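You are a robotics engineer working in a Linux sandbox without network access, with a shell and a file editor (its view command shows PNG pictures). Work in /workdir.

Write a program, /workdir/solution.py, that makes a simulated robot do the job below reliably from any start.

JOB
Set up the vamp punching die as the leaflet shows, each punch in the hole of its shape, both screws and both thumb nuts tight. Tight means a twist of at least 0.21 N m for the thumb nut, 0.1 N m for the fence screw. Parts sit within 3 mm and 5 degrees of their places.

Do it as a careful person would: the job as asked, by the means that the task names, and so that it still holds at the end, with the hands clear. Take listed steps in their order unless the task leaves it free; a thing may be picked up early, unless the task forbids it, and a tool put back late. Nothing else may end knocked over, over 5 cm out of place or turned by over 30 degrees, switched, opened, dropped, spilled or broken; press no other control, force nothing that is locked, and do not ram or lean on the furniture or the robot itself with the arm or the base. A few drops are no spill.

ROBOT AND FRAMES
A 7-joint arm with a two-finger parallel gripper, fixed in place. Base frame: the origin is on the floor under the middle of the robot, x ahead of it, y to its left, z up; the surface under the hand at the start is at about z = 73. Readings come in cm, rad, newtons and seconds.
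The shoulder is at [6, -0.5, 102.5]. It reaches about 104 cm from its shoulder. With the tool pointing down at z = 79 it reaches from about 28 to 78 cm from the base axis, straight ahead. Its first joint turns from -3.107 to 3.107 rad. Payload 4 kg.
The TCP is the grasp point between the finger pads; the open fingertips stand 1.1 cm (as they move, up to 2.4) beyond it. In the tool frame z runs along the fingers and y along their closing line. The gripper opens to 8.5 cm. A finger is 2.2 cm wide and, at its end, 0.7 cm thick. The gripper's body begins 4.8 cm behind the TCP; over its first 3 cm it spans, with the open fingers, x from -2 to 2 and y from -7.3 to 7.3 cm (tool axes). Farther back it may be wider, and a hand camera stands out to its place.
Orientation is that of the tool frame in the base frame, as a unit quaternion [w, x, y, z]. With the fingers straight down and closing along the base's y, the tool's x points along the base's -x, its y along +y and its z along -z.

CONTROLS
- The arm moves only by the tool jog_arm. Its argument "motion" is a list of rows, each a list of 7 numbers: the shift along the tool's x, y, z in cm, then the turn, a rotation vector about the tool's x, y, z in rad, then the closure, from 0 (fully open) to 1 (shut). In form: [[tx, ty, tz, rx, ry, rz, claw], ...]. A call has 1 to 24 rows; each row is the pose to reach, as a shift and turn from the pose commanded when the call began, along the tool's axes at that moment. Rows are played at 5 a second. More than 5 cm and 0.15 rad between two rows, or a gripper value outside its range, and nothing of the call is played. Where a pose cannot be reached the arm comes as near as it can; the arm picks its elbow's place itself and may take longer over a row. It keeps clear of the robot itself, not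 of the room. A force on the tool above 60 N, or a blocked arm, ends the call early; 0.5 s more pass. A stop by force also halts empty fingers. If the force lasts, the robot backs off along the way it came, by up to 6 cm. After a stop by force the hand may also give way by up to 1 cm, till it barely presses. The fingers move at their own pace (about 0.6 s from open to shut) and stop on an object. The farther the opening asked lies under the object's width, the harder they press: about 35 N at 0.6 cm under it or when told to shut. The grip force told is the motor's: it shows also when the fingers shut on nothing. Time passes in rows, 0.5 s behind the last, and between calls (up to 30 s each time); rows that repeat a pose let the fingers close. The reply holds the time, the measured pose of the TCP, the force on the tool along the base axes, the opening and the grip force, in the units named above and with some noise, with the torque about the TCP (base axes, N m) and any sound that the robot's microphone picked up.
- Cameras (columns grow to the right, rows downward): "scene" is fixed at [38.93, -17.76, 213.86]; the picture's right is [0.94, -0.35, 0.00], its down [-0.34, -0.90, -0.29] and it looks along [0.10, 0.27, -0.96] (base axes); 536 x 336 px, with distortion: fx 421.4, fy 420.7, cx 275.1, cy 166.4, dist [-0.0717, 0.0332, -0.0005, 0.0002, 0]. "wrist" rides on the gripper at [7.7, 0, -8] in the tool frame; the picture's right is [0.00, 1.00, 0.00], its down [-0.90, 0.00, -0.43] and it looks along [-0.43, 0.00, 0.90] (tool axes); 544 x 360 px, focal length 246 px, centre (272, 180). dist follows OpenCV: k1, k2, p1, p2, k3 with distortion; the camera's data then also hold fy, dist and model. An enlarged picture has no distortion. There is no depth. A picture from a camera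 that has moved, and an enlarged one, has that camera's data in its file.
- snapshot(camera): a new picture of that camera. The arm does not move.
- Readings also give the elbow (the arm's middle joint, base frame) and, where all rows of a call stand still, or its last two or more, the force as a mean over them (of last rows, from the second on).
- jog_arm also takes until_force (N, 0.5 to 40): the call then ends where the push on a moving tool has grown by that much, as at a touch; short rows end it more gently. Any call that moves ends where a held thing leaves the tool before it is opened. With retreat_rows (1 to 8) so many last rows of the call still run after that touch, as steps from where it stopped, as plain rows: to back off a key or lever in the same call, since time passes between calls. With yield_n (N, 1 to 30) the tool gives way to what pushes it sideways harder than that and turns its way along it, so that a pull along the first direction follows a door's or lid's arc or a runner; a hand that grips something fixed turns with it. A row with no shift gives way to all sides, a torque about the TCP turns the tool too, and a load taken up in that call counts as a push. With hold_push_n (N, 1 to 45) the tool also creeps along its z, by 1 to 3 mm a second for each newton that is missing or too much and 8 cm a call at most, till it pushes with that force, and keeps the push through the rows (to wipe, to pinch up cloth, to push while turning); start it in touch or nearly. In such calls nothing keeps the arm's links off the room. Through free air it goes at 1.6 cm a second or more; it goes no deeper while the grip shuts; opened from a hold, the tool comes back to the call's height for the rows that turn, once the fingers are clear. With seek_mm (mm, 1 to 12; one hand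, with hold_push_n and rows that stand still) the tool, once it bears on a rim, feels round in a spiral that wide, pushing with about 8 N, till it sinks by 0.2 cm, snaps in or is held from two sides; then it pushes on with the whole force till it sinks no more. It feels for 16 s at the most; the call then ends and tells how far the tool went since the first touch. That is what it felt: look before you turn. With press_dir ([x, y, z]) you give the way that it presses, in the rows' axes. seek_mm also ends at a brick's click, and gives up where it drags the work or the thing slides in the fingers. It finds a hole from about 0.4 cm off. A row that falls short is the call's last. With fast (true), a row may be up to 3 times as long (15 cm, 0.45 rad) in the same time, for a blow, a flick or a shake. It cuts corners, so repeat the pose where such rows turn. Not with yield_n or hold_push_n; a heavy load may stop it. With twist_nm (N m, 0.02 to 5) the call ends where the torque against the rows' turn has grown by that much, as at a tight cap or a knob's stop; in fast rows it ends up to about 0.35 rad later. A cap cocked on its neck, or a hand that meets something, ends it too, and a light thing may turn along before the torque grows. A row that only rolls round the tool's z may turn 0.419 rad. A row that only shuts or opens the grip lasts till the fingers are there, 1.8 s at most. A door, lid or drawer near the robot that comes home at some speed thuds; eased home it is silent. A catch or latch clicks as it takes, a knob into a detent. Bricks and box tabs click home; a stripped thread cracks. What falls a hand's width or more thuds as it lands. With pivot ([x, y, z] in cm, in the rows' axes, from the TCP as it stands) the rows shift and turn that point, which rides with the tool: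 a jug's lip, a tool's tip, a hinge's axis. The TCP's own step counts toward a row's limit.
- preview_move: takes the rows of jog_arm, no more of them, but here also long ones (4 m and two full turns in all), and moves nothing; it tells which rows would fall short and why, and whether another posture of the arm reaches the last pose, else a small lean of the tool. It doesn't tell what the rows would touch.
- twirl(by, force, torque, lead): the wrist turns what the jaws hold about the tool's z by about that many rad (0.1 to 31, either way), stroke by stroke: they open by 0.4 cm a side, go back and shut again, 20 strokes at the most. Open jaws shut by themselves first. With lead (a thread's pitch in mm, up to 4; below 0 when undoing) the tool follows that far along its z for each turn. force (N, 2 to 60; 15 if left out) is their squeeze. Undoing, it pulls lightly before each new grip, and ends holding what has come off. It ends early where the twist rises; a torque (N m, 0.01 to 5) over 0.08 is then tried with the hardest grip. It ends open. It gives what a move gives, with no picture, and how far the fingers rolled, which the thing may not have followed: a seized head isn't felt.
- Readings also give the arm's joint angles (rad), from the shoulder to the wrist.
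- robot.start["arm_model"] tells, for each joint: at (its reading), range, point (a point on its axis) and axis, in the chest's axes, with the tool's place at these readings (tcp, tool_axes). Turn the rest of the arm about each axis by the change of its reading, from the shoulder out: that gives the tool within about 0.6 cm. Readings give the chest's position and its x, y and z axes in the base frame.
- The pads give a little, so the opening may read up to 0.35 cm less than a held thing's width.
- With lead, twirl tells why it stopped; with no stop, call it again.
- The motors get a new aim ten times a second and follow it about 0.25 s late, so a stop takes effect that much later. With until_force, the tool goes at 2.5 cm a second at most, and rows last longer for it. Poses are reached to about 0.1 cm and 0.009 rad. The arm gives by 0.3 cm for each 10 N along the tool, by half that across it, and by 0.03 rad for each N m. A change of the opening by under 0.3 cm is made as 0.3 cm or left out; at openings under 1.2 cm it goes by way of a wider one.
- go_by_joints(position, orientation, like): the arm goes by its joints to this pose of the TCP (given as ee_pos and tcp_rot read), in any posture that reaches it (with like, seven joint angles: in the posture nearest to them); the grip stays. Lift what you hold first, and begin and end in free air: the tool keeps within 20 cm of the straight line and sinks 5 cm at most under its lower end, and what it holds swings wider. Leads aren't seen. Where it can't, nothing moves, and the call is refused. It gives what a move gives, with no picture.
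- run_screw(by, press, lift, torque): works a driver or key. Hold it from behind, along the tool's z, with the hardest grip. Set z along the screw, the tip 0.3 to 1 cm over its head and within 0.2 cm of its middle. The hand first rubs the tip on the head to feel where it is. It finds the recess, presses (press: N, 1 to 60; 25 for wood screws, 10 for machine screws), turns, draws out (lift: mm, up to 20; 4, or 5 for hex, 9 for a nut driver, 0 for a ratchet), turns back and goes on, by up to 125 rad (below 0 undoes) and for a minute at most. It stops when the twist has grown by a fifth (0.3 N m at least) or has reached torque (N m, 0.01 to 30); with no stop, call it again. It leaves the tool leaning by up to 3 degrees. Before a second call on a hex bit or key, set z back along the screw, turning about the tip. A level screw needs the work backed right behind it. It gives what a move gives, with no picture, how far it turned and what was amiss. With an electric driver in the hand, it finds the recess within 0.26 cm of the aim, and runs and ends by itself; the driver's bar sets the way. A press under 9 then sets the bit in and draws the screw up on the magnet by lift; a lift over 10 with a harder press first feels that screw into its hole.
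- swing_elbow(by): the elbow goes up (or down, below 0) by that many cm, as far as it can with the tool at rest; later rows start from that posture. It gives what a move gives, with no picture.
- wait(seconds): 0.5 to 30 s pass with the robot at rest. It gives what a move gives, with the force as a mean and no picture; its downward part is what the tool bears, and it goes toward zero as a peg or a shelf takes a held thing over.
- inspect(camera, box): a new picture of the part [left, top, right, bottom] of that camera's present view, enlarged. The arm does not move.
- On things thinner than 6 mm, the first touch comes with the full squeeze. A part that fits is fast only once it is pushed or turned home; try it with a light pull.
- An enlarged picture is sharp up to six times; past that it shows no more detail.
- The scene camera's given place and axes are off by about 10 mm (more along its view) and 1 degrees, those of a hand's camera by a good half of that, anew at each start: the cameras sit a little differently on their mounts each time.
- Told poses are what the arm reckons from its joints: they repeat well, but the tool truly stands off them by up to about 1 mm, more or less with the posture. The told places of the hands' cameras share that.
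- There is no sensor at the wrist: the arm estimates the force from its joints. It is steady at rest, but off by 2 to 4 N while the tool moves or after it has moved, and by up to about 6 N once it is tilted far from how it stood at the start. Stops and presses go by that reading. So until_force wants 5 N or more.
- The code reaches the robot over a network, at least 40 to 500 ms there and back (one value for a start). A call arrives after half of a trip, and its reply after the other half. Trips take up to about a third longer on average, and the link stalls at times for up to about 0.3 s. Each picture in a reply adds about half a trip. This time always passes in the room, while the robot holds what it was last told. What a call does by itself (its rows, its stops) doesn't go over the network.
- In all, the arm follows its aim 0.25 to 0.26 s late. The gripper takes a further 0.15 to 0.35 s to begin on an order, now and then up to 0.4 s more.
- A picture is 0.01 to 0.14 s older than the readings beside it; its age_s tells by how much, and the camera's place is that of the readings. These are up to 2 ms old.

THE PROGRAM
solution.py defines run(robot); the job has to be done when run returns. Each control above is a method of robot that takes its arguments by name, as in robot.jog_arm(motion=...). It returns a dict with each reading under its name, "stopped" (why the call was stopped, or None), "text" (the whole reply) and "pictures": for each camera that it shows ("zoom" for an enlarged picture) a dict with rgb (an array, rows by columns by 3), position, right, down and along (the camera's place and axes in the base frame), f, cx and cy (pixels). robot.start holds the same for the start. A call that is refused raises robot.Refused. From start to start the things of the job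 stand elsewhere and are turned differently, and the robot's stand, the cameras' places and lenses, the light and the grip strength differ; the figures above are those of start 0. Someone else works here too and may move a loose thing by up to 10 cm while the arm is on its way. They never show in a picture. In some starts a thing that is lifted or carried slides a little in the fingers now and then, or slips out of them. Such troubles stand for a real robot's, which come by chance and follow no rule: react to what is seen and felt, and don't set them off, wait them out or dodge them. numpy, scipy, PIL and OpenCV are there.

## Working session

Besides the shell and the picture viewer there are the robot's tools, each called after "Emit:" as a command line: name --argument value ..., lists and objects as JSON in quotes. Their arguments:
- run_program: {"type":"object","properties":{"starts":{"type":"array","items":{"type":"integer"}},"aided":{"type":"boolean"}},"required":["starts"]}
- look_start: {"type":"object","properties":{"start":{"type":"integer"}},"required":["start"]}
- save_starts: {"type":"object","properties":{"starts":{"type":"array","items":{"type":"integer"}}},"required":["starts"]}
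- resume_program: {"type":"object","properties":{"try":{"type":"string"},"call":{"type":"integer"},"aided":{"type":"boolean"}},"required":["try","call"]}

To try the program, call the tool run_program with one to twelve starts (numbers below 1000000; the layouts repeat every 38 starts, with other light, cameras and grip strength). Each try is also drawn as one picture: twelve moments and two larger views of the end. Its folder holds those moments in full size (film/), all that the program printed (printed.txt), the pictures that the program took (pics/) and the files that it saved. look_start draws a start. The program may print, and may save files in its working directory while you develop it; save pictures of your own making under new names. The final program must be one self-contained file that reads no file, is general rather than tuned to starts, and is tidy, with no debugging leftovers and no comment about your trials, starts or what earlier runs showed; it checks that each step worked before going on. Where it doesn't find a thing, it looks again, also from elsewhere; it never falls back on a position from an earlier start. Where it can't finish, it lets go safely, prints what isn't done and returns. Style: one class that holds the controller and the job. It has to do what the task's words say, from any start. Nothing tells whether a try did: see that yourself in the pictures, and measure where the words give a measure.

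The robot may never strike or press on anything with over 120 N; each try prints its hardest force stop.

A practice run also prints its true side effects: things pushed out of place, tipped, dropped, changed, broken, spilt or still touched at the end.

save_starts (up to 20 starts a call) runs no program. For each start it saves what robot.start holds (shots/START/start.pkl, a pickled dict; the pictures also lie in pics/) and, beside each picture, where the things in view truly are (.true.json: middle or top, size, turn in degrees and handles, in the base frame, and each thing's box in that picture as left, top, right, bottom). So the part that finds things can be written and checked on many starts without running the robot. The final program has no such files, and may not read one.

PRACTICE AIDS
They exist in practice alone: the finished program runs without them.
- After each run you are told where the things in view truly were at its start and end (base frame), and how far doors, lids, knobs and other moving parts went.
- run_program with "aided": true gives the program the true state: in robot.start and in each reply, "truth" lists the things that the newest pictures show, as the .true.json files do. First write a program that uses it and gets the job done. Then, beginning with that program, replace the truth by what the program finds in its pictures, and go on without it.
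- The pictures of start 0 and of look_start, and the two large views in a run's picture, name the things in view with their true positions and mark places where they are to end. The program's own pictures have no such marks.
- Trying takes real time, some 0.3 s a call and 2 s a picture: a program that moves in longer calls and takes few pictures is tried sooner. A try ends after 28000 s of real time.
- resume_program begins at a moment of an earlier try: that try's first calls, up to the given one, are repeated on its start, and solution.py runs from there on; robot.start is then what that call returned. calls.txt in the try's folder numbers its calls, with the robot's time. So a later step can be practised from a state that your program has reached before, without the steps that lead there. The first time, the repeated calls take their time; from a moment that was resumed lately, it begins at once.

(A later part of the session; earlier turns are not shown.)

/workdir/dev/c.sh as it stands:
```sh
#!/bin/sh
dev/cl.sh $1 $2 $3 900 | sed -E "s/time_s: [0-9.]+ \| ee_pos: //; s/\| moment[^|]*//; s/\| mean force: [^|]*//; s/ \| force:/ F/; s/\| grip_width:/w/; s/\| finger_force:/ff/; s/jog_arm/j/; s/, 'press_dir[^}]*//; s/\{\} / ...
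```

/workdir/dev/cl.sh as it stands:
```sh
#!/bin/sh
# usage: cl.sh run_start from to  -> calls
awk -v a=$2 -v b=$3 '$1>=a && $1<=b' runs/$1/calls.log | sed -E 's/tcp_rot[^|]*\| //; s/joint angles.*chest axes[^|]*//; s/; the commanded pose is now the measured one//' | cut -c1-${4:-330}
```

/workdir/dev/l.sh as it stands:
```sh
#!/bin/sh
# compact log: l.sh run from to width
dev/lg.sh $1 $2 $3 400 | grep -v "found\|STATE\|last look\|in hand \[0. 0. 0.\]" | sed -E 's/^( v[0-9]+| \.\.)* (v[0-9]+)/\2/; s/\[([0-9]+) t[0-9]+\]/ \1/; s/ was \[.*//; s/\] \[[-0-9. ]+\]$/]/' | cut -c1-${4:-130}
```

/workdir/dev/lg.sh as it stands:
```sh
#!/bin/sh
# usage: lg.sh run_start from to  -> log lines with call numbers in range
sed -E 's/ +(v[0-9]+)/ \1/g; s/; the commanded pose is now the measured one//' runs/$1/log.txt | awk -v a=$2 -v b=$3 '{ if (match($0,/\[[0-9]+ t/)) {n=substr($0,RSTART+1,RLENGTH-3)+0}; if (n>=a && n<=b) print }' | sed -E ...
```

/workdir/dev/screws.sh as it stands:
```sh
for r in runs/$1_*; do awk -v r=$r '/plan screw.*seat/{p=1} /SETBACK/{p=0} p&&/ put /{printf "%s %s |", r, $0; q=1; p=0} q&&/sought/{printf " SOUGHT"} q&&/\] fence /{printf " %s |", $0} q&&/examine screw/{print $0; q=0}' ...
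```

Emit:
run_program --starts '[29,30,31,32,33,34,35,36,37,15,48,88]'

```text
start 29: the program ran to its end; ended at 2832 s after 913 calls; force stops 0; side effects: none; picture: runs/034_start29/film.png
truly, at the start (base frame, cm): nylon pad middle [39.6, 64.3, 74.4], turned -45.0 degrees; brass fence middle [42.1, 35.7, 74.4], turned -45.0 degrees; guide plate middle [31.1, 60.1, 74.4], turned -45.0 degrees; strike plate middle [24.7, 53.7, 75.1], turned -45.0 degrees; round punch middle [59.3, 19.1, 75.7], turned 144.0 degrees; round punch middle [58.9, 44.1, 75.7], turned 149.0 degrees; diamond punch middle [65.4, 8.7, 75.7], turned 153.0 degrees; diamond punch middle [52.3, 9.5, 75.7], turned 173.0 degrees; slot punch middle [57.3, 51.7, 74.5], turned 43.0 degrees; slot punch middle [76.1, 12.3, 74.5], turned 105.0 degrees; large punch middle [66.5, 28.2, 75.7], turned -45.0 degrees; rubber spring middle [60.7, 35.8, 75.1], turned -50.0 degrees; bronze bush middle [48.6, 12.9, 74.6], turned -74.0 degrees; rubber spring middle [61.4, 48.5, 75.1], turned 131.0 degrees; bronze bush middle [81.3, 18.5, 74.6], turned -11.0 degrees; thumb nut middle [47.9, 21.5, 74.7], turned -79.0 degrees
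truly, at the end (base frame, cm): brass fence middle [46.2, 39.9, 76.0], turned -42.0 degrees; guide plate middle [49.7, 43.6, 78.4], turned -43.0 degrees; strike plate middle [49.7, 43.7, 81.5], turned 137.0 degrees; thumb nut middle [43.6, 49.3, 81.9], turned -73.0 degrees; fence screw middle [49.6, 36.7, 75.8], turned -26.0 degrees; thumb nut middle [56.0, 37.9, 81.9], turned 124.0 degrees; fence screw middle [42.9, 42.8, 75.8], turned 32.0 degrees; die base middle [48.8, 42.5, 78.2], turned -43.0 degrees; die job board middle [46.3, 39.9, 74.0], turned -45.0 degrees; die leaflet middle [66.8, 64.3, 86.3], turned -44.0 degrees; cross screwdriver middle [19.5, 47.0, 75.4], turned -45.0 degrees
The die is set up; both screws and both thumb nuts are tight.

start 30: the program ran to its end; ended at 2110 s after 797 calls; force stops 0; side effects: none; picture: runs/034_start30/film.png
truly, at the start (base frame, cm): nylon pad middle [46.7, 50.2, 74.4], turned -45.0 degrees; brass fence middle [42.7, 25.2, 74.4], turned -43.0 degrees; guide plate middle [38.2, 46.0, 74.4], turned -45.0 degrees; strike plate middle [31.8, 39.6, 75.1], turned -45.0 degrees; round punch middle [86.8, 15.5, 75.7], turned 111.0 degrees; round punch middle [61.4, 8.6, 75.7], turned 150.0 degrees; diamond punch middle [71.8, -6.3, 75.7], turned -175.0 degrees; diamond punch middle [84.9, 18.8, 75.7], turned -63.0 degrees; slot punch middle [68.8, 33.7, 74.5], turned -132.0 degrees; slot punch middle [86.9, 0.5, 74.5], turned -166.0 degrees; large punch middle [73.6, 14.1, 75.7], turned -45.0 degrees; rubber spring middle [49.1, 16.5, 75.1], turned 172.0 degrees; bronze bush middle [54.5, 2.6, 74.6], turned -31.0 degrees; rubber spring middle [72.6, 24.5, 75.1], turned 160.0 degrees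; bronze bush middle [76.3, -3.9, 74.6], turned -66.0 degrees; thumb nut middle [57.6, 11.0, 74.7], turned 82.0 degrees
truly, at the end (base frame, cm): nylon pad middle [57.3, 29.6, 76.0], turned 135.0 degrees; brass fence middle [53.6, 26.0, 76.0], turned -44.0 degrees; guide plate middle [57.3, 29.7, 78.4], turned -45.0 degrees; strike plate middle [57.3, 29.6, 81.5], turned 135.0 degrees; thumb nut middle [51.3, 35.6, 81.9], turned 87.0 degrees; fence screw middle [56.8, 22.8, 75.8], turned -3.0 degrees; thumb nut middle [63.2, 23.7, 81.9], turned -178.0 degrees; fence screw middle [50.4, 29.2, 75.8], turned -51.0 degrees; die base middle [56.2, 28.6, 78.2], turned -45.0 degrees; die job board middle [53.4, 25.8, 74.0], turned -45.0 degrees; cross screwdriver middle [26.5, 32.9, 75.4], turned -45.0 degrees; die leaflet middle [81.4, 46.1, 86.3], turned -43.0 degrees
The die is set up; both screws and both thumb nuts are tight.

start 31: the program ran to its end; ended at 2124 s after 805 calls; force stops 0; side effects: none; picture: runs/034_start31/film.png
truly, at the start (base frame, cm): nylon pad middle [46.7, 57.3, 74.4], turned -45.0 degrees; brass fence middle [39.5, 29.1, 74.4], turned 32.0 degrees; guide plate middle [36.7, 55.6, 74.4], turned -49.0 degrees; strike plate middle [31.8, 46.7, 75.1], turned -45.0 degrees; round punch middle [89.0, 20.9, 75.7], turned 106.0 degrees; round punch middle [62.3, 39.9, 75.7], turned 107.0 degrees; diamond punch middle [71.3, -0.1, 75.7], turned -165.0 degrees; diamond punch middle [54.7, 12.3, 75.7], turned 33.0 degrees; slot punch middle [56.6, 22.7, 74.5], turned -15.0 degrees; slot punch middle [77.7, 11.8, 74.5], turned -131.0 degrees; large punch middle [66.7, -1.1, 75.7], turned -125.0 degrees;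 rubber spring middle [59.3, 18.4, 75.1], turned -132.0 degrees; bronze bush middle [58.2, 3.5, 74.6], turned -171.0 degrees; rubber spring middle [66.4, 37.7, 75.1], turned -12.0 degrees; bronze bush middle [79.1, -0.2, 74.6], turned 94.0 degrees; thumb nut middle [71.9, 31.5, 74.7], turned -142.0 degrees
truly, at the end (base frame, cm): nylon pad middle [57.3, 36.8, 76.0], turned 135.0 degrees; brass fence middle [53.6, 33.2, 76.0], turned -45.0 degrees; guide plate middle [57.3, 36.8, 78.4], turned -45.0 degrees; strike plate middle [57.3, 36.8, 81.5], turned 135.0 degrees; thumb nut middle [63.2, 30.8, 81.9], turned -98.0 degrees; fence screw middle [56.8, 29.9, 75.8], turned 59.0 degrees; thumb nut middle [51.4, 42.7, 81.9], turned -135.0 degrees; fence screw middle [50.5, 36.3, 75.8], turned 14.0 degrees; die base middle [56.3, 35.7, 78.2], turned -45.0 degrees; die job board middle [53.4, 32.9, 74.0], turned -45.0 degrees; die leaflet middle [77.6, 56.7, 86.3], turned -43.0 degrees; cross screwdriver middle [26.5, 40.0, 75.4], turned -45.0 degrees
The die is set up; both screws and both thumb nuts are tight.

start 32: the program ran to its end; ended at 2196 s after 789 calls; force stops 0; side effects: none; picture: runs/034_start32/film.png
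truly, at the start (base frame, cm): nylon pad middle [48.4, 56.7, 74.4], turned -67.0 degrees; brass fence middle [56.5, 16.0, 74.4], turned 52.0 degrees; guide plate middle [41.7, 49.5, 74.4], turned -45.0 degrees; strike plate middle [35.4, 43.1, 75.1], turned -45.0 degrees; round punch middle [89.2, 20.4, 75.7], turned 168.0 degrees; round punch middle [66.1, 39.4, 75.7], turned 118.0 degrees; diamond punch middle [80.3, -0.2, 75.7], turned -91.0 degrees; diamond punch middle [60.1, 1.7, 75.7], turned -176.0 degrees; slot punch middle [67.4, 19.3, 74.5], turned 44.0 degrees; slot punch middle [70.1, -4.0, 74.5], turned 25.0 degrees; large punch middle [82.9, 25.2, 75.7], turned 67.0 degrees; rubber spring middle [71.8, 31.3, 75.1], turned 138.0 degrees; bronze bush middle [59.3, 6.8, 74.6], turned 174.0 degrees; rubber spring middle [69.4, 15.9, 75.1], turned 12.0 degrees; bronze bush middle [78.7, 11.2, 74.6], turned -89.0 degrees; thumb nut middle [52.7, 22.3, 74.7], turned -171.0 degrees
truly, at the end (base frame, cm): nylon pad middle [60.9, 33.2, 76.0], turned 135.0 degrees; brass fence middle [57.2, 29.5, 76.0], turned -45.0 degrees; guide plate middle [60.9, 33.2, 78.4], turned -45.0 degrees; strike plate middle [60.8, 33.2, 81.5], turned 135.0 degrees; thumb nut middle [54.9, 39.1, 81.9], turned -168.0 degrees; fence screw middle [60.3, 26.3, 75.8], turned -164.0 degrees; thumb nut middle [66.7, 27.2, 81.9], turned 168.0 degrees; fence screw middle [54.0, 32.7, 75.8], turned -33.0 degrees; die base middle [59.8, 32.1, 78.2], turned -45.0 degrees; die job board middle [56.9, 29.3, 74.0], turned -45.0 degrees; cross screwdriver middle [30.1, 36.4, 75.4], turned -45.0 degrees; die leaflet middle [79.1, 55.7, 86.3], turned -49.0 degrees
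The die is set up; both screws and both thumb nuts are tight.

start 33: the program ran to its end; ended at 2413 s after 835 calls; force stops 0; side effects: none; picture: runs/034_start33/film.png
truly, at the start (base frame, cm): nylon pad middle [43.1, 46.7, 74.4], turned -45.0 degrees; brass fence middle [56.6, 8.0, 74.4], turned 35.0 degrees; guide plate middle [34.7, 42.4, 74.4], turned -45.0 degrees; strike plate middle [30.5, 33.4, 75.1], turned -54.0 degrees; round punch middle [51.2, -6.5, 75.7], turned 35.0 degrees; round punch middle [52.8, 40.7, 75.7], turned 111.0 degrees; diamond punch middle [69.9, -9.1, 75.7], turned -31.0 degrees; diamond punch middle [86.0, 10.7, 75.7], turned 149.0 degrees; slot punch middle [62.2, 33.1, 74.5], turned 61.0 degrees; slot punch middle [67.5, -4.5, 74.5], turned 122.0 degrees; large punch middle [64.0, 4.3, 75.7], turned 48.0 degrees; rubber spring middle [54.6, 34.9, 75.1], turned 88.0 degrees; bronze bush middle [55.0, -7.6, 74.6], turned 19.0 degrees; rubber spring middle [73.0, 21.4, 75.1], turned 85.0 degrees; bronze bush middle [75.4, -5.5, 74.6], turned 156.0 degrees; thumb nut middle [46.6, 11.0, 74.7], turned -35.0 degrees
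truly, at the end (base frame, cm): nylon pad middle [53.8, 26.1, 76.0], turned 135.0 degrees; brass fence middle [50.0, 22.5, 76.0], turned -44.0 degrees; guide plate middle [53.8, 26.2, 78.4], turned -45.0 degrees; strike plate middle [53.8, 26.2, 81.5], turned 135.0 degrees; thumb nut middle [47.8, 32.1, 81.9], turned -33.0 degrees; fence screw middle [46.9, 25.7, 75.8], turned -20.0 degrees; thumb nut middle [59.7, 20.2, 81.9], turned -97.0 degrees; fence screw middle [53.3, 19.3, 75.8], turned 4.0 degrees; die base middle [52.7, 25.1, 78.2], turned -45.0 degrees; die job board middle [49.9, 22.3, 74.0], turned -45.0 degrees; cross screwdriver middle [23.0, 29.3, 75.4], turned -45.0 degrees; die leaflet middle [77.2, 42.6, 86.3], turned -43.0 degrees
The die is set up; both screws and both thumb nuts are tight.

start 34: the program ran to its end; ended at 2690 s after 1087 calls; force stops 0; side effects: none; picture: runs/034_start34/film.png
truly, at the start (base frame, cm): nylon pad middle [41.6, 48.9, 74.4], turned -54.0 degrees; brass fence middle [50.1, 7.5, 74.4], turned -173.0 degrees; guide plate middle [34.6, 42.4, 74.4], turned -45.0 degrees; strike plate middle [28.3, 36.1, 75.1], turned -45.0 degrees; round punch middle [77.1, 15.6, 75.7], turned -9.0 degrees; round punch middle [62.8, 25.6, 75.7], turned 69.0 degrees; diamond punch middle [60.7, -7.0, 75.7], turned 150.0 degrees; diamond punch middle [59.6, -2.8, 75.7], turned -41.0 degrees; slot punch middle [64.4, 31.5, 74.5], turned 56.0 degrees; slot punch middle [73.9, -2.8, 74.5], turned 26.0 degrees; large punch middle [63.7, -2.1, 75.7], turned -171.0 degrees; rubber spring middle [61.7, 14.1, 75.1], turned 56.0 degrees; bronze bush middle [60.6, -11.5, 74.6], turned -119.0 degrees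; rubber spring middle [67.5, 21.3, 75.1], turned -105.0 degrees; bronze bush middle [82.9, 5.6, 74.6], turned 143.0 degrees; thumb nut middle [59.4, 3.1, 74.7], turned -120.0 degrees
truly, at the end (base frame, cm): nylon pad middle [53.8, 26.2, 76.0], turned 135.0 degrees; brass fence middle [50.0, 22.6, 76.0], turned 136.0 degrees; guide plate middle [53.8, 26.2, 78.4], turned -45.0 degrees; strike plate middle [53.8, 26.2, 81.5], turned 135.0 degrees; thumb nut middle [47.8, 32.1, 81.9], turned -92.0 degrees; fence screw middle [53.2, 19.3, 75.8], turned 30.0 degrees; thumb nut middle [59.7, 20.2, 81.9], turned 25.0 degrees; fence screw middle [46.9, 25.7, 75.8], turned -19.0 degrees; die base middle [52.7, 25.1, 78.2], turned -45.0 degrees; die job board middle [49.9, 22.3, 74.0], turned -45.0 degrees; cross screwdriver middle [23.0, 29.3, 75.4], turned -45.0 degrees; die leaflet middle [75.0, 45.3, 86.3], turned -52.0 degrees
The die is set up; both screws and both thumb nuts are tight.

start 35: the program ran to its end; ended at 2615 s after 855 calls; force stops 0; side effects: none; picture: runs/034_start35/film.png
truly, at the start (base frame, cm): nylon pad middle [37.3, 67.8, 74.4], turned 112.0 degrees; brass fence middle [35.2, 39.6, 74.4], turned -30.0 degrees; guide plate middle [31.1, 60.1, 74.4], turned -45.0 degrees; strike plate middle [24.7, 53.7, 75.1], turned -45.0 degrees; round punch middle [62.4, 27.6, 75.7], turned 118.0 degrees; diamond punch middle [75.4, 13.2, 75.7], turned 90.0 degrees; diamond punch middle [59.6, 18.9, 75.7], turned -118.0 degrees; slot punch middle [46.3, 57.5, 74.5], turned -94.0 degrees; slot punch middle [73.0, 8.5, 74.5], turned -176.0 degrees; large punch middle [37.5, 20.1, 74.8], turned -50.0 degrees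; rubber spring middle [52.7, 54.4, 75.1], turned -87.0 degrees; bronze bush middle [58.4, 15.7, 74.6], turned 137.0 degrees; rubber spring middle [59.7, 32.6, 75.1], turned -55.0 degrees; bronze bush middle [65.7, 5.3, 74.6], turned -170.0 degrees; thumb nut middle [50.9, 25.5, 74.7], turned -102.0 degrees; fence screw middle [44.4, 26.6, 74.3], turned -17.0 degrees
truly, at the end (base frame, cm): brass fence middle [46.5, 40.1, 76.0], turned -45.0 degrees; guide plate middle [50.2, 43.7, 78.4], turned -45.0 degrees; strike plate middle [50.2, 43.8, 81.5], turned 135.0 degrees; thumb nut middle [44.3, 49.7, 81.9], turned -108.0 degrees; fence screw middle [49.7, 36.9, 75.8], turned -24.0 degrees; thumb nut middle [56.1, 37.8, 81.9], turned -94.0 degrees; fence screw middle [43.3, 43.3, 75.8], turned 64.0 degrees; die base middle [49.1, 42.7, 78.2], turned -45.0 degrees; die job board middle [46.3, 39.9, 74.0], turned -45.0 degrees; cross screwdriver middle [19.4, 47.0, 75.4], turned -45.0 degrees; die leaflet middle [76.8, 58.4, 86.3], turned -50.0 degrees
The die is set up; both screws and both thumb nuts are tight.

start 36: the program ran to its end; ended at 2005 s after 728 calls; force stops 0; side effects: none; picture: runs/034_start36/film.png
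truly, at the start (base frame, cm): nylon pad middle [58.5, 2.5, 74.4], turned -90.0 degrees; brass fence middle [33.5, -12.6, 74.4], turned 2.0 degrees; guide plate middle [49.5, 5.5, 74.4], turned -90.0 degrees; strike plate middle [40.5, 5.5, 75.1], turned -90.0 degrees; round punch middle [30.0, -27.3, 75.7], turned 26.0 degrees; round punch middle [34.9, -21.7, 75.7], turned 89.0 degrees; diamond punch middle [46.5, -57.9, 75.7], turned 141.0 degrees; diamond punch middle [40.3, -43.9, 75.7], turned -136.0 degrees; slot punch middle [61.5, -19.7, 74.5], turned -59.0 degrees; slot punch middle [34.7, -55.8, 74.5], turned -133.0 degrees; large punch middle [27.7, -40.9, 75.7], turned 174.0 degrees; rubber spring middle [62.1, -11.9, 75.1], turned -168.0 degrees; bronze bush middle [46.1, -44.2, 74.6], turned 158.0 degrees; rubber spring middle [40.5, -18.7, 75.1], turned -164.0 degrees; bronze bush middle [42.6, -63.2, 74.6], turned 123.0 degrees; thumb nut middle [39.3, -25.7, 74.7], turned -83.0 degrees
truly, at the end (base frame, cm): nylon pad middle [51.4, -19.6, 76.0], turned 90.0 degrees; brass fence middle [46.3, -19.5, 76.0], turned -89.0 degrees; guide plate middle [51.5, -19.6, 78.4], turned -90.0 degrees; strike plate middle [51.5, -19.5, 81.5], turned 90.0 degrees; thumb nut middle [51.5, -11.1, 81.9], turned -77.0 degrees; fence screw middle [46.3, -15.0, 75.8], turned -61.0 degrees; thumb nut middle [51.5, -27.9, 81.9], turned 1.0 degrees; fence screw middle [46.3, -24.0, 75.8], turned -14.0 degrees; die base middle [50.0, -19.5, 78.2], turned -90.0 degrees; die job board middle [46.0, -19.5, 74.0], turned -90.0 degrees; cross screwdriver middle [32.0, 4.5, 75.4], turned -90.0 degrees; die leaflet middle [79.1, -17.8, 86.3], turned -92.0 degrees
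The die is set up; both screws and both thumb nuts are tight.

start 37: the program ran to its end; ended at 2836 s after 932 calls; force stops 0; side effects: none; picture: runs/034_start37/film.png
truly, at the start (base frame, cm): nylon pad middle [43.1, 46.7, 74.4], turned -45.0 degrees; brass fence middle [62.2, 31.3, 74.4], turned -31.0 degrees; guide plate middle [34.7, 42.4, 74.4], turned -45.0 degrees; strike plate middle [24.8, 35.4, 75.1], turned 134.0 degrees; round punch middle [60.4, -0.2, 75.7], turned -32.0 degrees; round punch middle [54.1, 37.7, 75.7], turned 120.0 degrees; diamond punch middle [83.6, -4.6, 75.7], turned 82.0 degrees; diamond punch middle [85.1, 11.6, 75.7], turned 157.0 degrees; slot punch middle [37.9, 23.9, 74.5], turned -73.0 degrees; slot punch middle [82.3, 4.9, 74.5], turned 123.0 degrees; large punch middle [59.8, -6.7, 75.7], turned 130.0 degrees; rubber spring middle [71.7, 20.3, 75.1], turned -137.0 degrees; bronze bush middle [61.6, -10.1, 74.6], turned 37.0 degrees; rubber spring middle [66.8, 19.1, 75.1], turned -60.0 degrees; bronze bush middle [75.9, -10.3, 74.6], turned -21.0 degrees; thumb nut middle [50.1, 3.3, 74.7], turned 71.0 degrees
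truly, at the end (base frame, cm): brass fence middle [50.0, 22.6, 76.0], turned -44.0 degrees; guide plate middle [53.7, 26.1, 78.4], turned -45.0 degrees; strike plate middle [53.8, 26.1, 81.5], turned -45.0 degrees; thumb nut middle [47.8, 32.1, 81.9], turned 98.0 degrees; fence screw middle [53.2, 19.3, 75.8], turned 177.0 degrees; thumb nut middle [59.7, 20.2, 81.9], turned 91.0 degrees; fence screw middle [46.9, 25.7, 75.8], turned 11.0 degrees; die base middle [52.7, 25.1, 78.2], turned -45.0 degrees; die job board middle [49.9, 22.3, 74.0], turned -45.0 degrees; cross screwdriver middle [23.0, 29.3, 75.4], turned -45.0 degrees; die leaflet middle [74.5, 44.8, 86.3], turned -46.0 degrees
The die is set up; both screws and both thumb nuts are tight.

start 15: the program ran to its end; ended at 2523 s after 974 calls; force stops 0; side effects: none; picture: runs/034_start15/film.png
truly, at the start (base frame, cm): nylon pad middle [58.5, 2.5, 74.4], turned -90.0 degrees; brass fence middle [40.0, -19.5, 74.4], turned -90.0 degrees; guide plate middle [49.5, 5.5, 74.4], turned -90.0 degrees; strike plate middle [39.2, 7.2, 75.1], turned -101.0 degrees; round punch middle [32.8, -47.2, 75.7], turned 26.0 degrees; round punch middle [36.2, -17.3, 75.7], turned -64.0 degrees; diamond punch middle [48.8, -49.0, 75.7], turned 151.0 degrees; diamond punch middle [59.1, -41.1, 75.7], turned 11.0 degrees; slot punch middle [61.9, -11.3, 74.5], turned 69.0 degrees; slot punch middle [43.1, -48.1, 74.5], turned -5.0 degrees; large punch middle [33.5, -40.5, 75.7], turned 44.0 degrees; rubber spring middle [62.0, -15.0, 75.1], turned -7.0 degrees; bronze bush middle [28.9, -47.3, 74.6], turned 14.0 degrees; rubber spring middle [58.3, -24.0, 75.1], turned -142.0 degrees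; bronze bush middle [59.0, -56.1, 74.6], turned 44.0 degrees; thumb nut middle [39.2, -35.0, 74.7], turned -139.0 degrees
truly, at the end (base frame, cm): nylon pad middle [51.5, -19.6, 76.0], turned 90.0 degrees; brass fence middle [46.3, -19.4, 76.0], turned -89.0 degrees; guide plate middle [51.5, -19.5, 78.4], turned -90.0 degrees; strike plate middle [51.5, -19.5, 81.5], turned 90.0 degrees; thumb nut middle [51.5, -11.1, 81.9], turned -137.0 degrees; fence screw middle [46.3, -24.0, 75.8], turned -39.0 degrees; thumb nut middle [51.5, -27.9, 81.9], turned 151.0 degrees; fence screw middle [46.3, -15.0, 75.8], turned -78.0 degrees; die base middle [50.0, -19.5, 78.2], turned -90.0 degrees; die job board middle [46.0, -19.5, 74.0], turned -90.0 degrees; cross screwdriver middle [32.0, 4.5, 75.4], turned -90.0 degrees; die leaflet middle [81.3, -16.0, 86.3], turned -91.0 degrees
The die is set up; both screws and both thumb nuts are tight.

start 48: the program ran to its end; ended at 2682 s after 1086 calls; force stops 0; side effects: none; picture: runs/034_start48/film.png
truly, at the start (base frame, cm): nylon pad middle [39.6, 64.3, 74.4], turned -45.0 degrees; brass fence middle [51.1, 59.2, 74.4], turned -46.0 degrees; guide plate middle [31.1, 60.1, 74.4], turned -45.0 degrees; strike plate middle [24.8, 53.7, 75.1], turned -45.0 degrees; round punch middle [60.1, 14.7, 75.7], turned -99.0 degrees; round punch middle [46.3, 28.8, 75.7], turned 149.0 degrees; diamond punch middle [68.3, 17.9, 75.7], turned 125.0 degrees; diamond punch middle [83.3, 25.7, 75.7], turned 160.0 degrees; slot punch middle [49.2, 55.1, 74.5], turned 3.0 degrees; slot punch middle [75.9, 16.2, 74.5], turned 79.0 degrees; large punch middle [79.1, 30.2, 75.7], turned 128.0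 degrees; rubber spring middle [51.4, 29.5, 75.1], turned -117.0 degrees; bronze bush middle [59.4, 20.5, 74.6], turned -175.0 degrees; rubber spring middle [32.3, 35.9, 75.1], turned -20.0 degrees; bronze bush middle [66.5, 12.1, 74.6], turned -134.0 degrees; thumb nut middle [63.2, 43.0, 74.7], turned 146.0 degrees
truly, at the end (base frame, cm): brass fence middle [46.6, 40.2, 76.0], turned -44.0 degrees; guide plate middle [50.2, 43.8, 78.4], turned -45.0 degrees; strike plate middle [50.2, 43.8, 81.5], turned 135.0 degrees; thumb nut middle [44.3, 49.8, 81.9], turned 120.0 degrees; fence screw middle [43.4, 43.4, 75.8], turned -172.0 degrees; thumb nut middle [56.1, 37.9, 81.9], turned 82.0 degrees; fence screw middle [49.7, 37.0, 75.8], turned -73.0 degrees; die base middle [49.1, 42.8, 78.2], turned -45.0 degrees; die job board middle [46.3, 39.9, 74.0], turned -45.0 degrees; cross screwdriver middle [19.5, 47.0, 75.4], turned -45.0 degrees; die leaflet middle [72.2, 59.1, 86.3], turned -42.0 degrees
The die is set up; both screws and both thumb nuts are tight.

start 88: the program ran to its end; ended at 2261 s after 798 calls; force stops 0; side effects: none; picture: runs/034_start88/film.png
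truly, at the start (base frame, cm): nylon pad middle [43.1, 60.8, 74.4], turned -45.0 degrees; brass fence middle [45.6, 32.2, 74.4], turned -45.0 degrees; guide plate middle [34.7, 56.6, 74.4], turned -45.0 degrees; strike plate middle [28.3, 50.2, 75.1], turned -45.0 degrees; round punch middle [67.2, 19.9, 75.7], turned -153.0 degrees; round punch middle [64.6, 25.2, 75.7], turned 7.0 degrees; diamond punch middle [72.2, 16.3, 75.7], turned 88.0 degrees; diamond punch middle [65.8, 13.6, 75.7], turned 177.0 degrees; slot punch middle [57.6, 17.9, 74.5], turned -61.0 degrees; slot punch middle [71.2, 4.3, 74.5], turned 30.0 degrees; large punch middle [63.4, 17.9, 75.7], turned 97.0 degrees; rubber spring middle [68.3, 39.4, 75.1], turned 143.0 degrees; bronze bush middle [79.1, 28.8, 74.6], turned -120.0 degrees; rubber spring middle [37.9, 38.3, 75.1], turned 149.0 degrees; bronze bush middle [80.5, 10.3, 74.6], turned -59.0 degrees; thumb nut middle [52.0, 22.4, 74.7], turned 170.0 degrees
truly, at the end (base frame, cm): brass fence middle [50.1, 36.6, 76.0], turned -45.0 degrees; guide plate middle [53.8, 40.3, 78.4], turned -45.0 degrees; strike plate middle [53.8, 40.3, 81.5], turned 135.0 degrees; thumb nut middle [47.8, 46.2, 81.9], turned 176.0 degrees; fence screw middle [46.9, 39.8, 75.8], turned -174.0 degrees; thumb nut middle [59.7, 34.4, 81.9], turned 36.0 degrees; fence screw middle [53.3, 33.4, 75.8], turned 25.0 degrees; die base middle [52.7, 39.2, 78.2], turned -45.0 degrees; die job board middle [49.9, 36.4, 74.0], turned -45.0 degrees; die leaflet middle [74.9, 60.7, 86.3], turned -42.0 degrees; cross screwdriver middle [23.0, 43.5, 75.4], turned -45.0 degrees
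The die is set up; both screws and both thumb nuts are tight.
```

```bash
cd /workdir; for r in runs/034_*; do echo "== $r surveys $(grep -c 'STATE s' $r/log.txt)"; grep -h "SETBACK\|sought\|drag \|neighbour\|pulled\|slid " $r/log.txt | sed -E 's/^( +v[0-9]+)*\[([0-9]+) [^]]*\]/\2/' | cut -c1-70 | tr '\n' ';'; echo; done; sh dev/screws.sh 034 | awk '{print $1,$2,$4,$(NF-9),$(NF-8),$(NF-6),$(NF-4),$(NF-3),$(NF-2),$(NF-1)}' | tr '\n' ';'; grep -h -o "sound[^|]*" runs/034_*/calls.log | sort | uniq -c
```

```text
== runs/034_start15 surveys 3
131 sought [ 0.246  0.095 -0.181];153 slid True [-0.014 -0.176 -0.   ] [-0.     0.    -0.004];175 SETBACK the screw has slipped out ;257 sought [ 0.558 -0.371  0.614];257 SETBACK the screw does not go into its seat ;286 sought [-0.203 -0.072 -0.275];536 drag [-7.97 13.06 4.20 t180 h75.1] [ 0.499 -1.     0.   ];616 SETBACK the slot punch has slipped out ;824 sought [-0.043 -0.063 -0.01 ];846 sought [-0.073 -0.04   0.169];
== runs/034_start29 surveys 2
76 SETBACK the fence has slipped out ;340 pulled 0.010000000000005116 1.04;381 pulled 0.010000000000005116 1.04;581 sought [-0.23   0.195 -0.278];751 sought [-0.55   0.094 -0.01 ];
== runs/034_start30 surveys 2
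405 SETBACK the slot punch has moved ;414 SETBACK the slot punch is not where it was ;
== runs/034_start31 surveys 2
84 slid True [ 0.068 -0.081  0.   ] [-0.    -0.    -0.004];335 sought [ 0.036 -0.084 -0.07 ];540 SETBACK the bush is not where it was ;599 sought [ 0.024 -0.174 -0.201];621 sought [-0.096 -0.076 -0.1  ];
== runs/034_start32 surveys 2
520 sought [-0.298 -0.07   2.07 ];520 SETBACK the bush does not go into its seat ;544 sought [-0.055 -0.014 -0.08 ];590 sought [-0.159  0.131  0.04 ];627 SETBACK the thumb nut is not where it was ;686 sought [-0.136 -0.076  0.129];
== runs/034_start33 surveys 2
374 sought [-0.074  0.098 -0.03 ];480 SETBACK the slot punch has slipped out ;686 sought [-0.096  0.091  0.05 ];
== runs/034_start34 surveys 6
134 sought [ 0.03  -0.119 -0.188];291 SETBACK the pad has slipped out ;351 SETBACK the pad has slipped out ;426 SETBACK the pad has slipped out ;508 sought [-0.128 -0.077 -0.11 ];530 sought [-0.066  0.047 -0.101];697 SETBACK the large punch has slipped out ;823 sought [-0.264 -0.081 -0.099];866 SETBACK the strike plate has slipped out ;937 sought [-0.141  0.019  0.07 ];
== runs/034_start35 surveys 3
129 SETBACK the screw has slipped out ;381 sought [ 0.01   0.033 -0.07 ];447 SETBACK the diamond punch has slipped out ;
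== runs/034_start36 surveys 1

== runs/034_start37 surveys 3
155 SETBACK the screw has slipped out ;466 SETBACK the diamond punch has slipped out ;613 drag [35.41 7.77 3.93 t155 h44.8] [2.12  0.712 0.   ];
== runs/034_start48 surveys 6
63 drag [-10.15 13.55 3.74 t168 h89.9] [ 1.417 -2.119  0.   ];163 SETBACK the screw has slipped out ;476 sought [-0.045 -0.219 -0.06 ];498 SETBACK the slot punch has slipped out ;573 sought [-0.047 -0.214 -0.382];720 SETBACK the bush has slipped out ;798 SETBACK the strike plate has slipped out ;857 SETBACK the strike plate has slipped out ;
== runs/034_start88 surveys 2
296 sought [-0.06  -0.097 -0.09 ];311 SETBACK the spring has moved ;319 SETBACK the spring is not where it was ;609 sought [-0.04  -0.069 -0.09 ];676 sought [-0.092 -0.053  0.17 ];
15 130 0.67 -3.46 h-179.7] | [-4.51 -3.58 1.66 t11;15 256 0.63 -3.57 h-178.8] | [35.67 -15.92 0.31 t79;15 285 0.61 -3.72 h179.4] | [4.50 -3.82 1.40 t3;29 159 0.05 -3.73 h179.6] | [-4.38 -3.67 1.43 t4;29 203 -0.02 -3.70 h179.8] | [4.47 -3.71 1.48 t0;30 111 0.02 -3.67 h-179.8] | [-4.48 -3.70 1.44 t0;30 137 -0.03 -3.66 h-179.7] | [4.47 -3.69 1.45 t1;31 139 -0.03 -3.72 h-179.5] | [-4.46 -3.74 1.46 t1;31 167 -0.04 -3.71 h-179.7] | [4.50 -3.72 1.40 t0;32 95 -0.02 -3.69 h179.7] | [-4.48 -3.69 1.42 t1;32 121 0.03 -3.67 h180.0] | [4.46 -3.69 1.44 t0;33 153 0.04 -3.64 h179.9] | [-4.48 -3.69 1.40 t0;33 180 -0.08 -3.65 h179.9] | [4.45 -3.68 1.41 t1;34 133 0.81 -3.59 h180.0] | [-4.49 -3.59 1.42 t4;34 159 0.05 -3.59 h180.0] | [4.46 -3.68 1.42 t1;35 191 -0.06 -3.71 h-179.9] | [-4.48 -3.70 1.44 t1;35 218 0.0 -3.73 h180.0] | [4.50 -3.72 1.45 t0;36 96 -0.07 -3.75 h-179.8] | [-4.45 -3.81 1.40 t3;36 139 -0.02 -3.75 h-179.6] | [4.48 -3.72 1.41 t1;37 130 -0.02 -3.69 h179.5] | [-4.49 -3.69 1.44 t1;37 218 -0.02 -3.64 h179.9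] | [4.48 -3.70 1.47 t0;48 140 0.01 -3.70 h179.6] | [-4.50 -3.70 1.43 t0;48 227 0.04 -3.68 h179.9] | [4.45 -3.71 1.44 t1;88 97 0.08 -3.69 h179.8] | [-4.37 -3.71 1.48 t4;88 139 0.0 -3.69 h179.8] | [4.49 -3.71 1.43 t1;
```

```bash
cd /workdir && sh dev/l.sh 034_start34 278 490 | grep "pad\|gripped" | cut -c1-120; for c in "288 291" "348 351" "423 426" "863 866"; do sh dev/c.sh 034_start34 $c 170; done; echo; sh dev/l.sh 034_start48 785 930 | grep "strike\|gripped" | cut -c1-120;  for c in "794 798" "853 857"; do sh dev/c.sh 034_start48 $c 170; done
```

```text
v96 282 examine pad 0.73 [-24.72 8.90 0.08 t0 h171.1]
 282 plan pad [1.902] 4.6 0.35 seat
 287 gripped 0.0 4.56 4.6 [ 0.021 -0.     0.004]
 291 SETBACK the pad has slipped out 
 335 ['pad[-24.66 8.73 0.09 t0 h170.7]']
v121 339 examine pad 0.73 [-24.69 8.70 0.08 t0 h170.6]
 339 plan pad [1.901] 4.6 0.35 seat
 344 gripped 0.0 4.59 4.6 [ 0.049 -0.     0.004]
 351 SETBACK the pad has slipped out 
 411 ['pad[-0.02 1.84 2.05 t3 h176.3]']
 417 examine pad 0.69 [-0.04 1.84 2.06 t3 h176.3]
 417 plan pad [1.798] 4.6 0.35 seat
 422 gripped -0.0 4.59 4.6 [ 0.014  0.    -0.006]
 426 SETBACK the pad has slipped out 
 471 ['pad[-0.00 2.14 2.06 t3 h173.3]']
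 477 examine pad 0.71 [-0.01 2.15 2.06 t4 h173.4]
 477 plan pad [1.802] 4.6 0.35 seat
 482 gripped 0.04 4.59 4.6 [ 0.021 -0.     0.038]
288 j 5 [41.61, 48.95, 78.79] F [-0.3, 0.8, -0.8] w 4.56 ff 31.6 | 
289 j 16 [41.63, 48.92, 85.61] F [0.7, 0.7, 0.4] w 3.27 ff 1.8 | | stopped in row 5: the held thing left the tool
290 j 1 [41.66, 48.9, 85.64] F [1.0, 0.5, 0.3] w 5.31 ff 0.1 | 
291 j 5 [41.61, 48.92, 88.16] F [-0.6, 0.9, 1.1] w 5.31 ff 0.1 | 
349 j 13 {'until_force': 12} [53.73, 26.18, 81.29] F [0.4, 0.3, 2.2] w 1.59 ff 3.0 | | stopped in row 3: the held thing left the tool
350 j 1 [53.71, 26.17, 81.3] F [0.2, 0.9, 0.2] w 5.37 ff 0.1 | 
351 j 5 [53.76, 26.18, 83.85] F [-0.6, -0.1, 0.6] w 5.37 ff 0.0 | 
423 j 5 [54.06, 26.25, 80.69] F [0.3, 0.6, -0.8] w 4.59 ff 31.6 | 
424 j 10 [54.01, 26.23, 86.32] F [1.2, 0.2, 1.0] w 1.59 ff 3.1 | | stopped in row 4: the held thing left the tool
425 j 1 [54.03, 26.26, 86.34] F [0.9, 0.1, 1.5] w 5.37 ff 0.1 | 
426 j 5 [53.96, 26.22, 88.84] F [-0.1, 0.4, 1.0] w 5.37 ff 0.0 | 
863 j 5 [28.36, 36.11, 78.69] F [-1.3, -0.4, -3.4] w 4.41 ff 31.9 | 
864 j 15 [37.76, 34.81, 85.78] F [1.4, -0.5, 1.4] w 0.0 ff 23.4 | | stopped in row 14: the held thing left the tool
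865 j 1 [37.74, 34.82, 85.79] F [1.4, 0.1, 1.1] w 5.16 ff 0.0 | 
866 j 5 [37.74, 34.82, 88.33] F [-0.3, 1.1, 1.9] w 5.16 ff 0.0 | 

v287 789 examine strike plate 0.63 [-25.02 -9.52 0.05 t2 h-0.0]
 789 plan strike plate [1.302] 4.4 0.35 seat
 794 gripped -0.01 4.39 4.4 [ 0.012  0.    -0.007]
 798 SETBACK the strike plate has slipped out 
v312 849 examine strike plate 0.62 [-25.00 -9.45 0.05 t2 h-0.2]
 849 plan strike plate [1.302] 4.4 0.35 seat
 854 gripped 0.02 4.39 4.4 [0.008 0.    0.023]
 857 SETBACK the strike plate has slipped out 
v343 920 examine strike plate 0.63 [-25.03 -9.43 0.07 t2 h179.6]
 920 plan strike plate [1.302] 4.4 0.35 seat
 925 gripped -0.01 4.39 4.4 [ 0.018  0.    -0.007]
794 j 1 [24.76, 53.7, 76.24] F [-3.6, -0.6, 2.7] w 4.39 ff 39.5 | 
795 j 5 [24.73, 53.75, 78.68] F [-1.9, -2.2, -3.4] w 4.39 ff 39.6 | 
796 j 15 [24.68, 53.77, 86.12] F [-1.3, -0.8, 0.4] w 3.36 ff 0.1 | | stopped in row 4: the held thing left the tool
797 j 1 [24.73, 53.77, 86.07] F [-2.4, -2.7, 0.4] w 5.12 ff 0.2 | 
798 j 5 [24.73, 53.74, 88.65] F [-0.4, -1.0, 0.5] w 5.12 ff 0.1 | 
853 j 10 {'until_force': 7} [24.85, 53.81, 76.22] F [-1.0, -1.9, 0.5] w 5.12 ff 0.1 | 
854 j 1 [24.84, 53.8, 76.24] F [-1.0, -2.0, -0.5] w 4.39 ff 39.5 | 
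855 j 5 [24.86, 53.9, 78.75] F [-0.5, -1.4, 2.1] w 3.24 ff 1.9 | | stopped in row 5: the held thing left the tool
856 j 1 [24.87, 53.9, 78.75] F [-0.5, -1.4, 2.0] w 5.08 ff 0.1 | 
857 j 5 [24.86, 53.87, 81.27] F [-0.5, -3.2, 0.3] w 5.08 ff 0.1 | 
```

```bash
cd /workdir && for r in runs/034_*; do awk -v r=$r '/\] plan /{n=$0; sub(/.*plan /,"",n); sub(/ \[.*/,"",n)} /in hand/{h=$0; sub(/.*in hand /,"",h); sub(/\] \[.*/,"]",h)} /\] put /{p=$0; sub(/.*\] put /,"",p); sub(/\] \[.*/,"]",p)} /sought/{s=$0; sub(/.*sought /,"",s); c=$1; print substr(r,15), c, n, h, p, s}' $r/log.txt; done | sed -E 's/ +/ /g'; sh dev/l.sh 034_start29 735 765 | cut -c1-130; sh dev/c.sh 034_start29 749 752 330
```

```text
15 [131 screw [0. 0. 0.] 0.67 [-3.41 -2.62 5.53 t158 h45.0] [ 0.246 0.095 -0.181]
15 [257 screw [0. 0. 0.] 0.63 [5.05 -2.23 5.53 t158 h67.5] [ 0.558 -0.371 0.614]
15 [286 screw [0. 0. 0.] 0.61 [5.08 -2.04 5.53 t158 h67.5] [-0.203 -0.072 -0.275]
15 [824 strike plate [0. 0. 0.] 0.69 [-0.00 1.50 8.77 t180 h-0.0] [-0.043 -0.063 -0.01 ]
15 [846 thumb nut [0. 0. 0.] 0.88 [-8.42 1.46 10.51 t180 h67.5] [-0.073 -0.04 0.169]
29 [581 slot punch [0. 0. 0.] 1.44 [-3.10 -2.08 7.48 t120 h90.0] [-0.23 0.195 -0.278]
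29 [751 strike plate [0. 0. 0.] 0.42 [0.03 1.50 8.77 t180 h-0.0] [-0.55 0.094 -0.01 ]
31 [335 spring [0. 0. 0.] 5.49 [8.54 1.50 4.48 t180 h-0.0] [ 0.036 -0.084 -0.07 ]
31 [599 bush [0. 0. 0.] 2.01 [-8.40 1.50 7.80 t180 h90.0] [ 0.024 -0.174 -0.201]
31 [621 bush [0. 0. 0.] 2.06 [8.38 1.46 7.89 t172 h67.5] [-0.096 -0.076 -0.1 ]
32 [520 bush [0. 0. 0.] 2.08 [-8.40 1.53 7.75 t180 h90.0] [-0.298 -0.07 2.07 ]
32 [544 bush [0. 0. 0.] 2.05 [-8.40 1.49 7.81 t180 h90.0] [-0.055 -0.014 -0.08 ]
32 [590 strike plate [0. 0. 0.] 0.81 [0.00 1.50 8.73 t180 h-0.0] [-0.159 0.131 0.04 ]
32 [686 thumb nut [0. 0. 0.] 0.74 [8.42 1.56 10.49 t180 h67.5] [-0.136 -0.076 0.129]
33 [374 guide plate [0. 0. 0.] 3.12 [0.08 1.50 6.16 t180 h-0.0] [-0.074 0.098 -0.03 ]
33 [686 strike plate [0. 0. 0.] 0.81 [0.00 1.50 8.75 t180 h-0.0] [-0.096 0.091 0.05 ]
34 [134 screw [0. 0. 0.] 0.81 [-3.52 -2.63 5.54 t158 h45.0] [ 0.03 -0.119 -0.188]
34 [508 spring [0. 0. 0.] 5.34 [-8.53 1.50 4.49 t180 h-0.0] [-0.128 -0.077 -0.11 ]
34 [530 spring [0. 0. 0.] 5.48 [8.54 1.50 4.49 t180 h-0.0] [-0.066 0.047 -0.101]
34 [823 bush [0. 0. 0.] 2.09 [-8.39 1.52 8.03 t158 h67.5] [-0.264 -0.081 -0.099]
34 [937 strike plate [0. 0. 0.] 0.8 [-0.01 1.50 8.80 t180 h-0.0] [-0.141 0.019 0.07 ]
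35 [381 spring [0. 0. 0.] 5.38 [8.52 1.50 4.49 t180 h-0.0] [ 0.01 0.033 -0.07 ]
48 [476 diamond punch [0. 0. 0.] 2.12 [1.04 2.34 7.91 t150 h45.0] [-0.045 -0.219 -0.06 ]
48 [573 slot punch [0. 0. 0.] 1.47 [-3.10 -2.02 7.56 t120 h90.0] [-0.047 -0.214 -0.382]
88 [296 spring [0. 0. 0.] 5.35 [-8.49 1.50 4.47 t180 h180.0] [-0.06 -0.097 -0.09 ]
88 [609 bush [0. 0. 0.] 2.03 [-8.40 1.68 7.86 t165 h90.0] [-0.04 -0.069 -0.09 ]
88 [676 thumb nut [0. 0. 0.] 0.85 [-8.40 1.46 10.52 t180 h90.0] [-0.092 -0.053 0.17 ]
v251 735 die 0.45 [0.04 -0.07 0.00 t0 h0.0]
 735 examine bush 0.69 [8.38 1.50 6.53 t176 h90.3]
 735 SEATED bush [8.37 1.52 6.40 t180 h90.6]
v253 739 examine strike plate 0.59 [-25.08 -9.31 0.10 t0 h-180.0]
 739 plan strike plate [1.302] 4.4 0.35 seat
 744 gripped -0.03 4.41 4.4 [-0.03   0.    -0.027]
 750 put 0.42 [0.03 1.50 8.77 t180 h-0.0]
 751 sought [-0.55   0.094 -0.01 ]
v259 760 die 0.25 [-0.10 -0.41 0.00 t0 h2.3]
 760 examine strike plate 0.61 [-0.07 1.48 6.39 t0 h179.8]
 760 SEATED strike plate [-0.07 1.49 6.40 t0 h179.8]
v261 764 examine thumb nut 0.66 [13.62 -16.05 0.03 t2 h45.2]
 764 plan thumb nut [0.099] 3.0 0.35 seat
750 j 16 {'until_force': 12} [50.17, 43.73, 82.95] F [-2.5, -3.4, 6.1] w 4.41 ff 40.5 | 
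751 j 3 {'hold_push_n': 10} [49.63, 43.75, 82.52] F [-4.2, -5.4, 5.3] w 4.41 ff 41.1 | 
752 j 1 [49.87, 43.9, 82.2] F [-1.1, -0.9, 1.8] w 5.16 ff 0.1 | 
```

```bash
cd /workdir && ls runs/029_start54/film | head -30; python3 -c "
from PIL import Image
im=Image.open('runs/029_start54/film.png'); print(im.size)"
```

```text
00_0s.png
01_56s.png
02_107s.png
03_291s.png
04_456s.png
05_734s.png
06_1023s.png
07_1294s.png
08_1647s.png
09_2273s.png
10_2800s.png
11_3496s.png
(1280, 1000)
```

View /workdir/runs/029_start54/film.png

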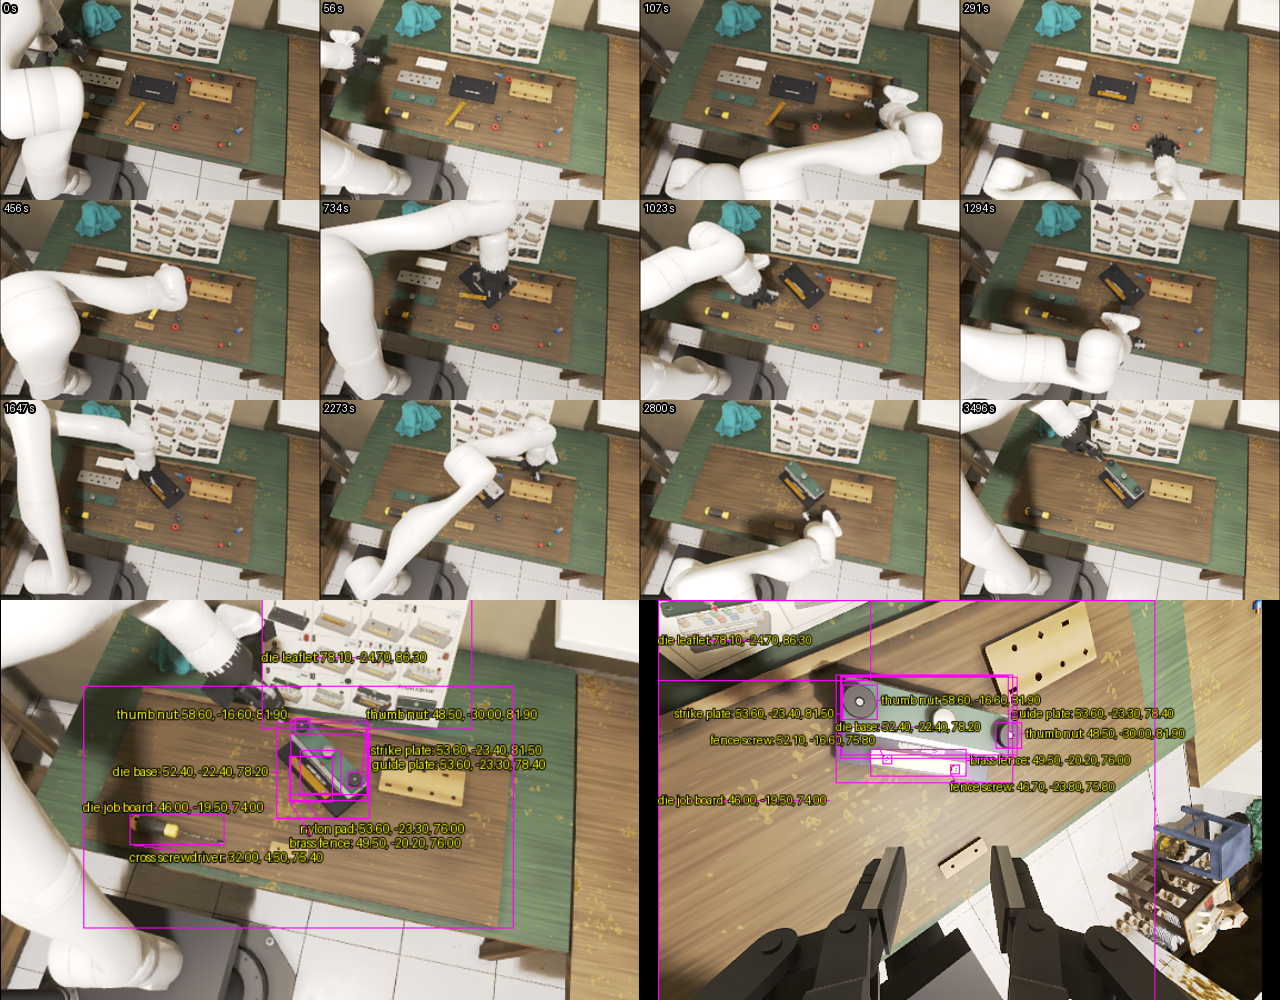

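```bash
cd /workdir && for r in runs/034_*; do printf "%s: " ${r#runs/034_start}; grep " twirl " $r/calls.log | sed -E "s/.*'lead': ([0-9.]{1,4})[0-9]*, 'torque': ([0-9.]+).*ee_pos: \[[^,]*,[^,]*, ([0-9.]+)\].*\| force: \[[^,]*,[^,]*, ([-0-9.]+)\].*fingers rolled: ([0-9]+)[0-9.]* \| strokes: ([0-9]+)(.*)/\2 z\3 F\4 r\5\7/; s/ \| stopped: the twist at the wrist rose to the torque asked for/ TQ/" | grep -v "r[0-9]*$" | cut -c1-120 | tr '\n' ';'; echo; done
```

```text
15: 0.17 z78.91 F0.1 r10 | stopped: it turns too hard, or the strokes slip, at about 0.16 N m;0.17 z78.91 F-0.6 r5 TQ;0.32 z83.65 F1.2 r5 TQ;0.32 z83.55 F-0.3 r5 TQ;
29: 0.17 z78.91 F0.2 r8 TQ;0.17 z78.9 F1.1 r8 TQ;0.32 z83.61 F1.9 r8 TQ;0.32 z83.79 F1.3 r7 TQ;
30: 0.17 z78.93 F1.2 r8 TQ;0.17 z78.93 F3.3 r0 TQ;0.32 z83.65 F2.1 r5 TQ;0.32 z83.76 F-1.1 r6 TQ;
31: 0.17 z78.97 F0.3 r11 TQ;0.17 z78.98 F-0.9 r7 TQ;0.32 z83.64 F-0.4 r6 TQ;0.32 z83.97 F-0.1 r6 TQ;
32: 0.17 z78.97 F-1.0 r11 TQ;0.17 z78.97 F-0.6 r6 TQ;0.32 z83.68 F-1.7 r8 TQ;0.32 z83.68 F-1.5 r6 TQ;
33: 0.17 z79.0 F2.4 r11 TQ;0.17 z78.98 F2.0 r5 TQ;0.32 z83.8 F0.7 r5 TQ;0.32 z83.84 F2.5 r5 TQ;
34: 0.17 z78.95 F0.6 r9 | stopped: it turns too hard, or the strokes slip, at about 0.13 N m;0.17 z78.98 F1.4 r6 TQ;0.17 z78.96 F0.5 r0 TQ;0.32 z83.78 F0.4 r5 TQ;0.32 z83.7 F1.6 r5 TQ;
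35: 0.17 z78.95 F0.6 r11 TQ;0.17 z78.96 F0.4 r10 TQ;0.32 z83.8 F1.6 r9 TQ;0.32 z83.67 F1.3 r9 TQ;
36: 0.17 z78.92 F0.4 r9 TQ;0.17 z78.92 F0.6 r7 TQ;0.32 z83.62 F1.3 r5 TQ;0.32 z83.66 F1.4 r5 TQ;
37: 0.17 z78.98 F1.4 r5 TQ;0.17 z78.95 F1.7 r4 TQ;0.32 z83.6 F3.2 r5 TQ;0.32 z83.63 F1.1 r5 TQ;
48: 0.17 z78.96 F1.0 r7 | stopped: it turns too hard, or the strokes slip, at about 0.15 N m;0.17 z78.97 F2.1 r3 TQ;0.32 z83.58 F1.5 r6 TQ;0.32 z83.75 F3.1 r3 TQ;
88: 0.17 z78.98 F-1.2 r6 TQ;0.17 z78.98 F-1.4 r6 | stopped: it turns too hard, or the strokes slip, at about 0.15 N m;0.32 z83.62 F-1.0 r6 TQ;0.32 z83.73 F-0.2 r6 TQ;
```

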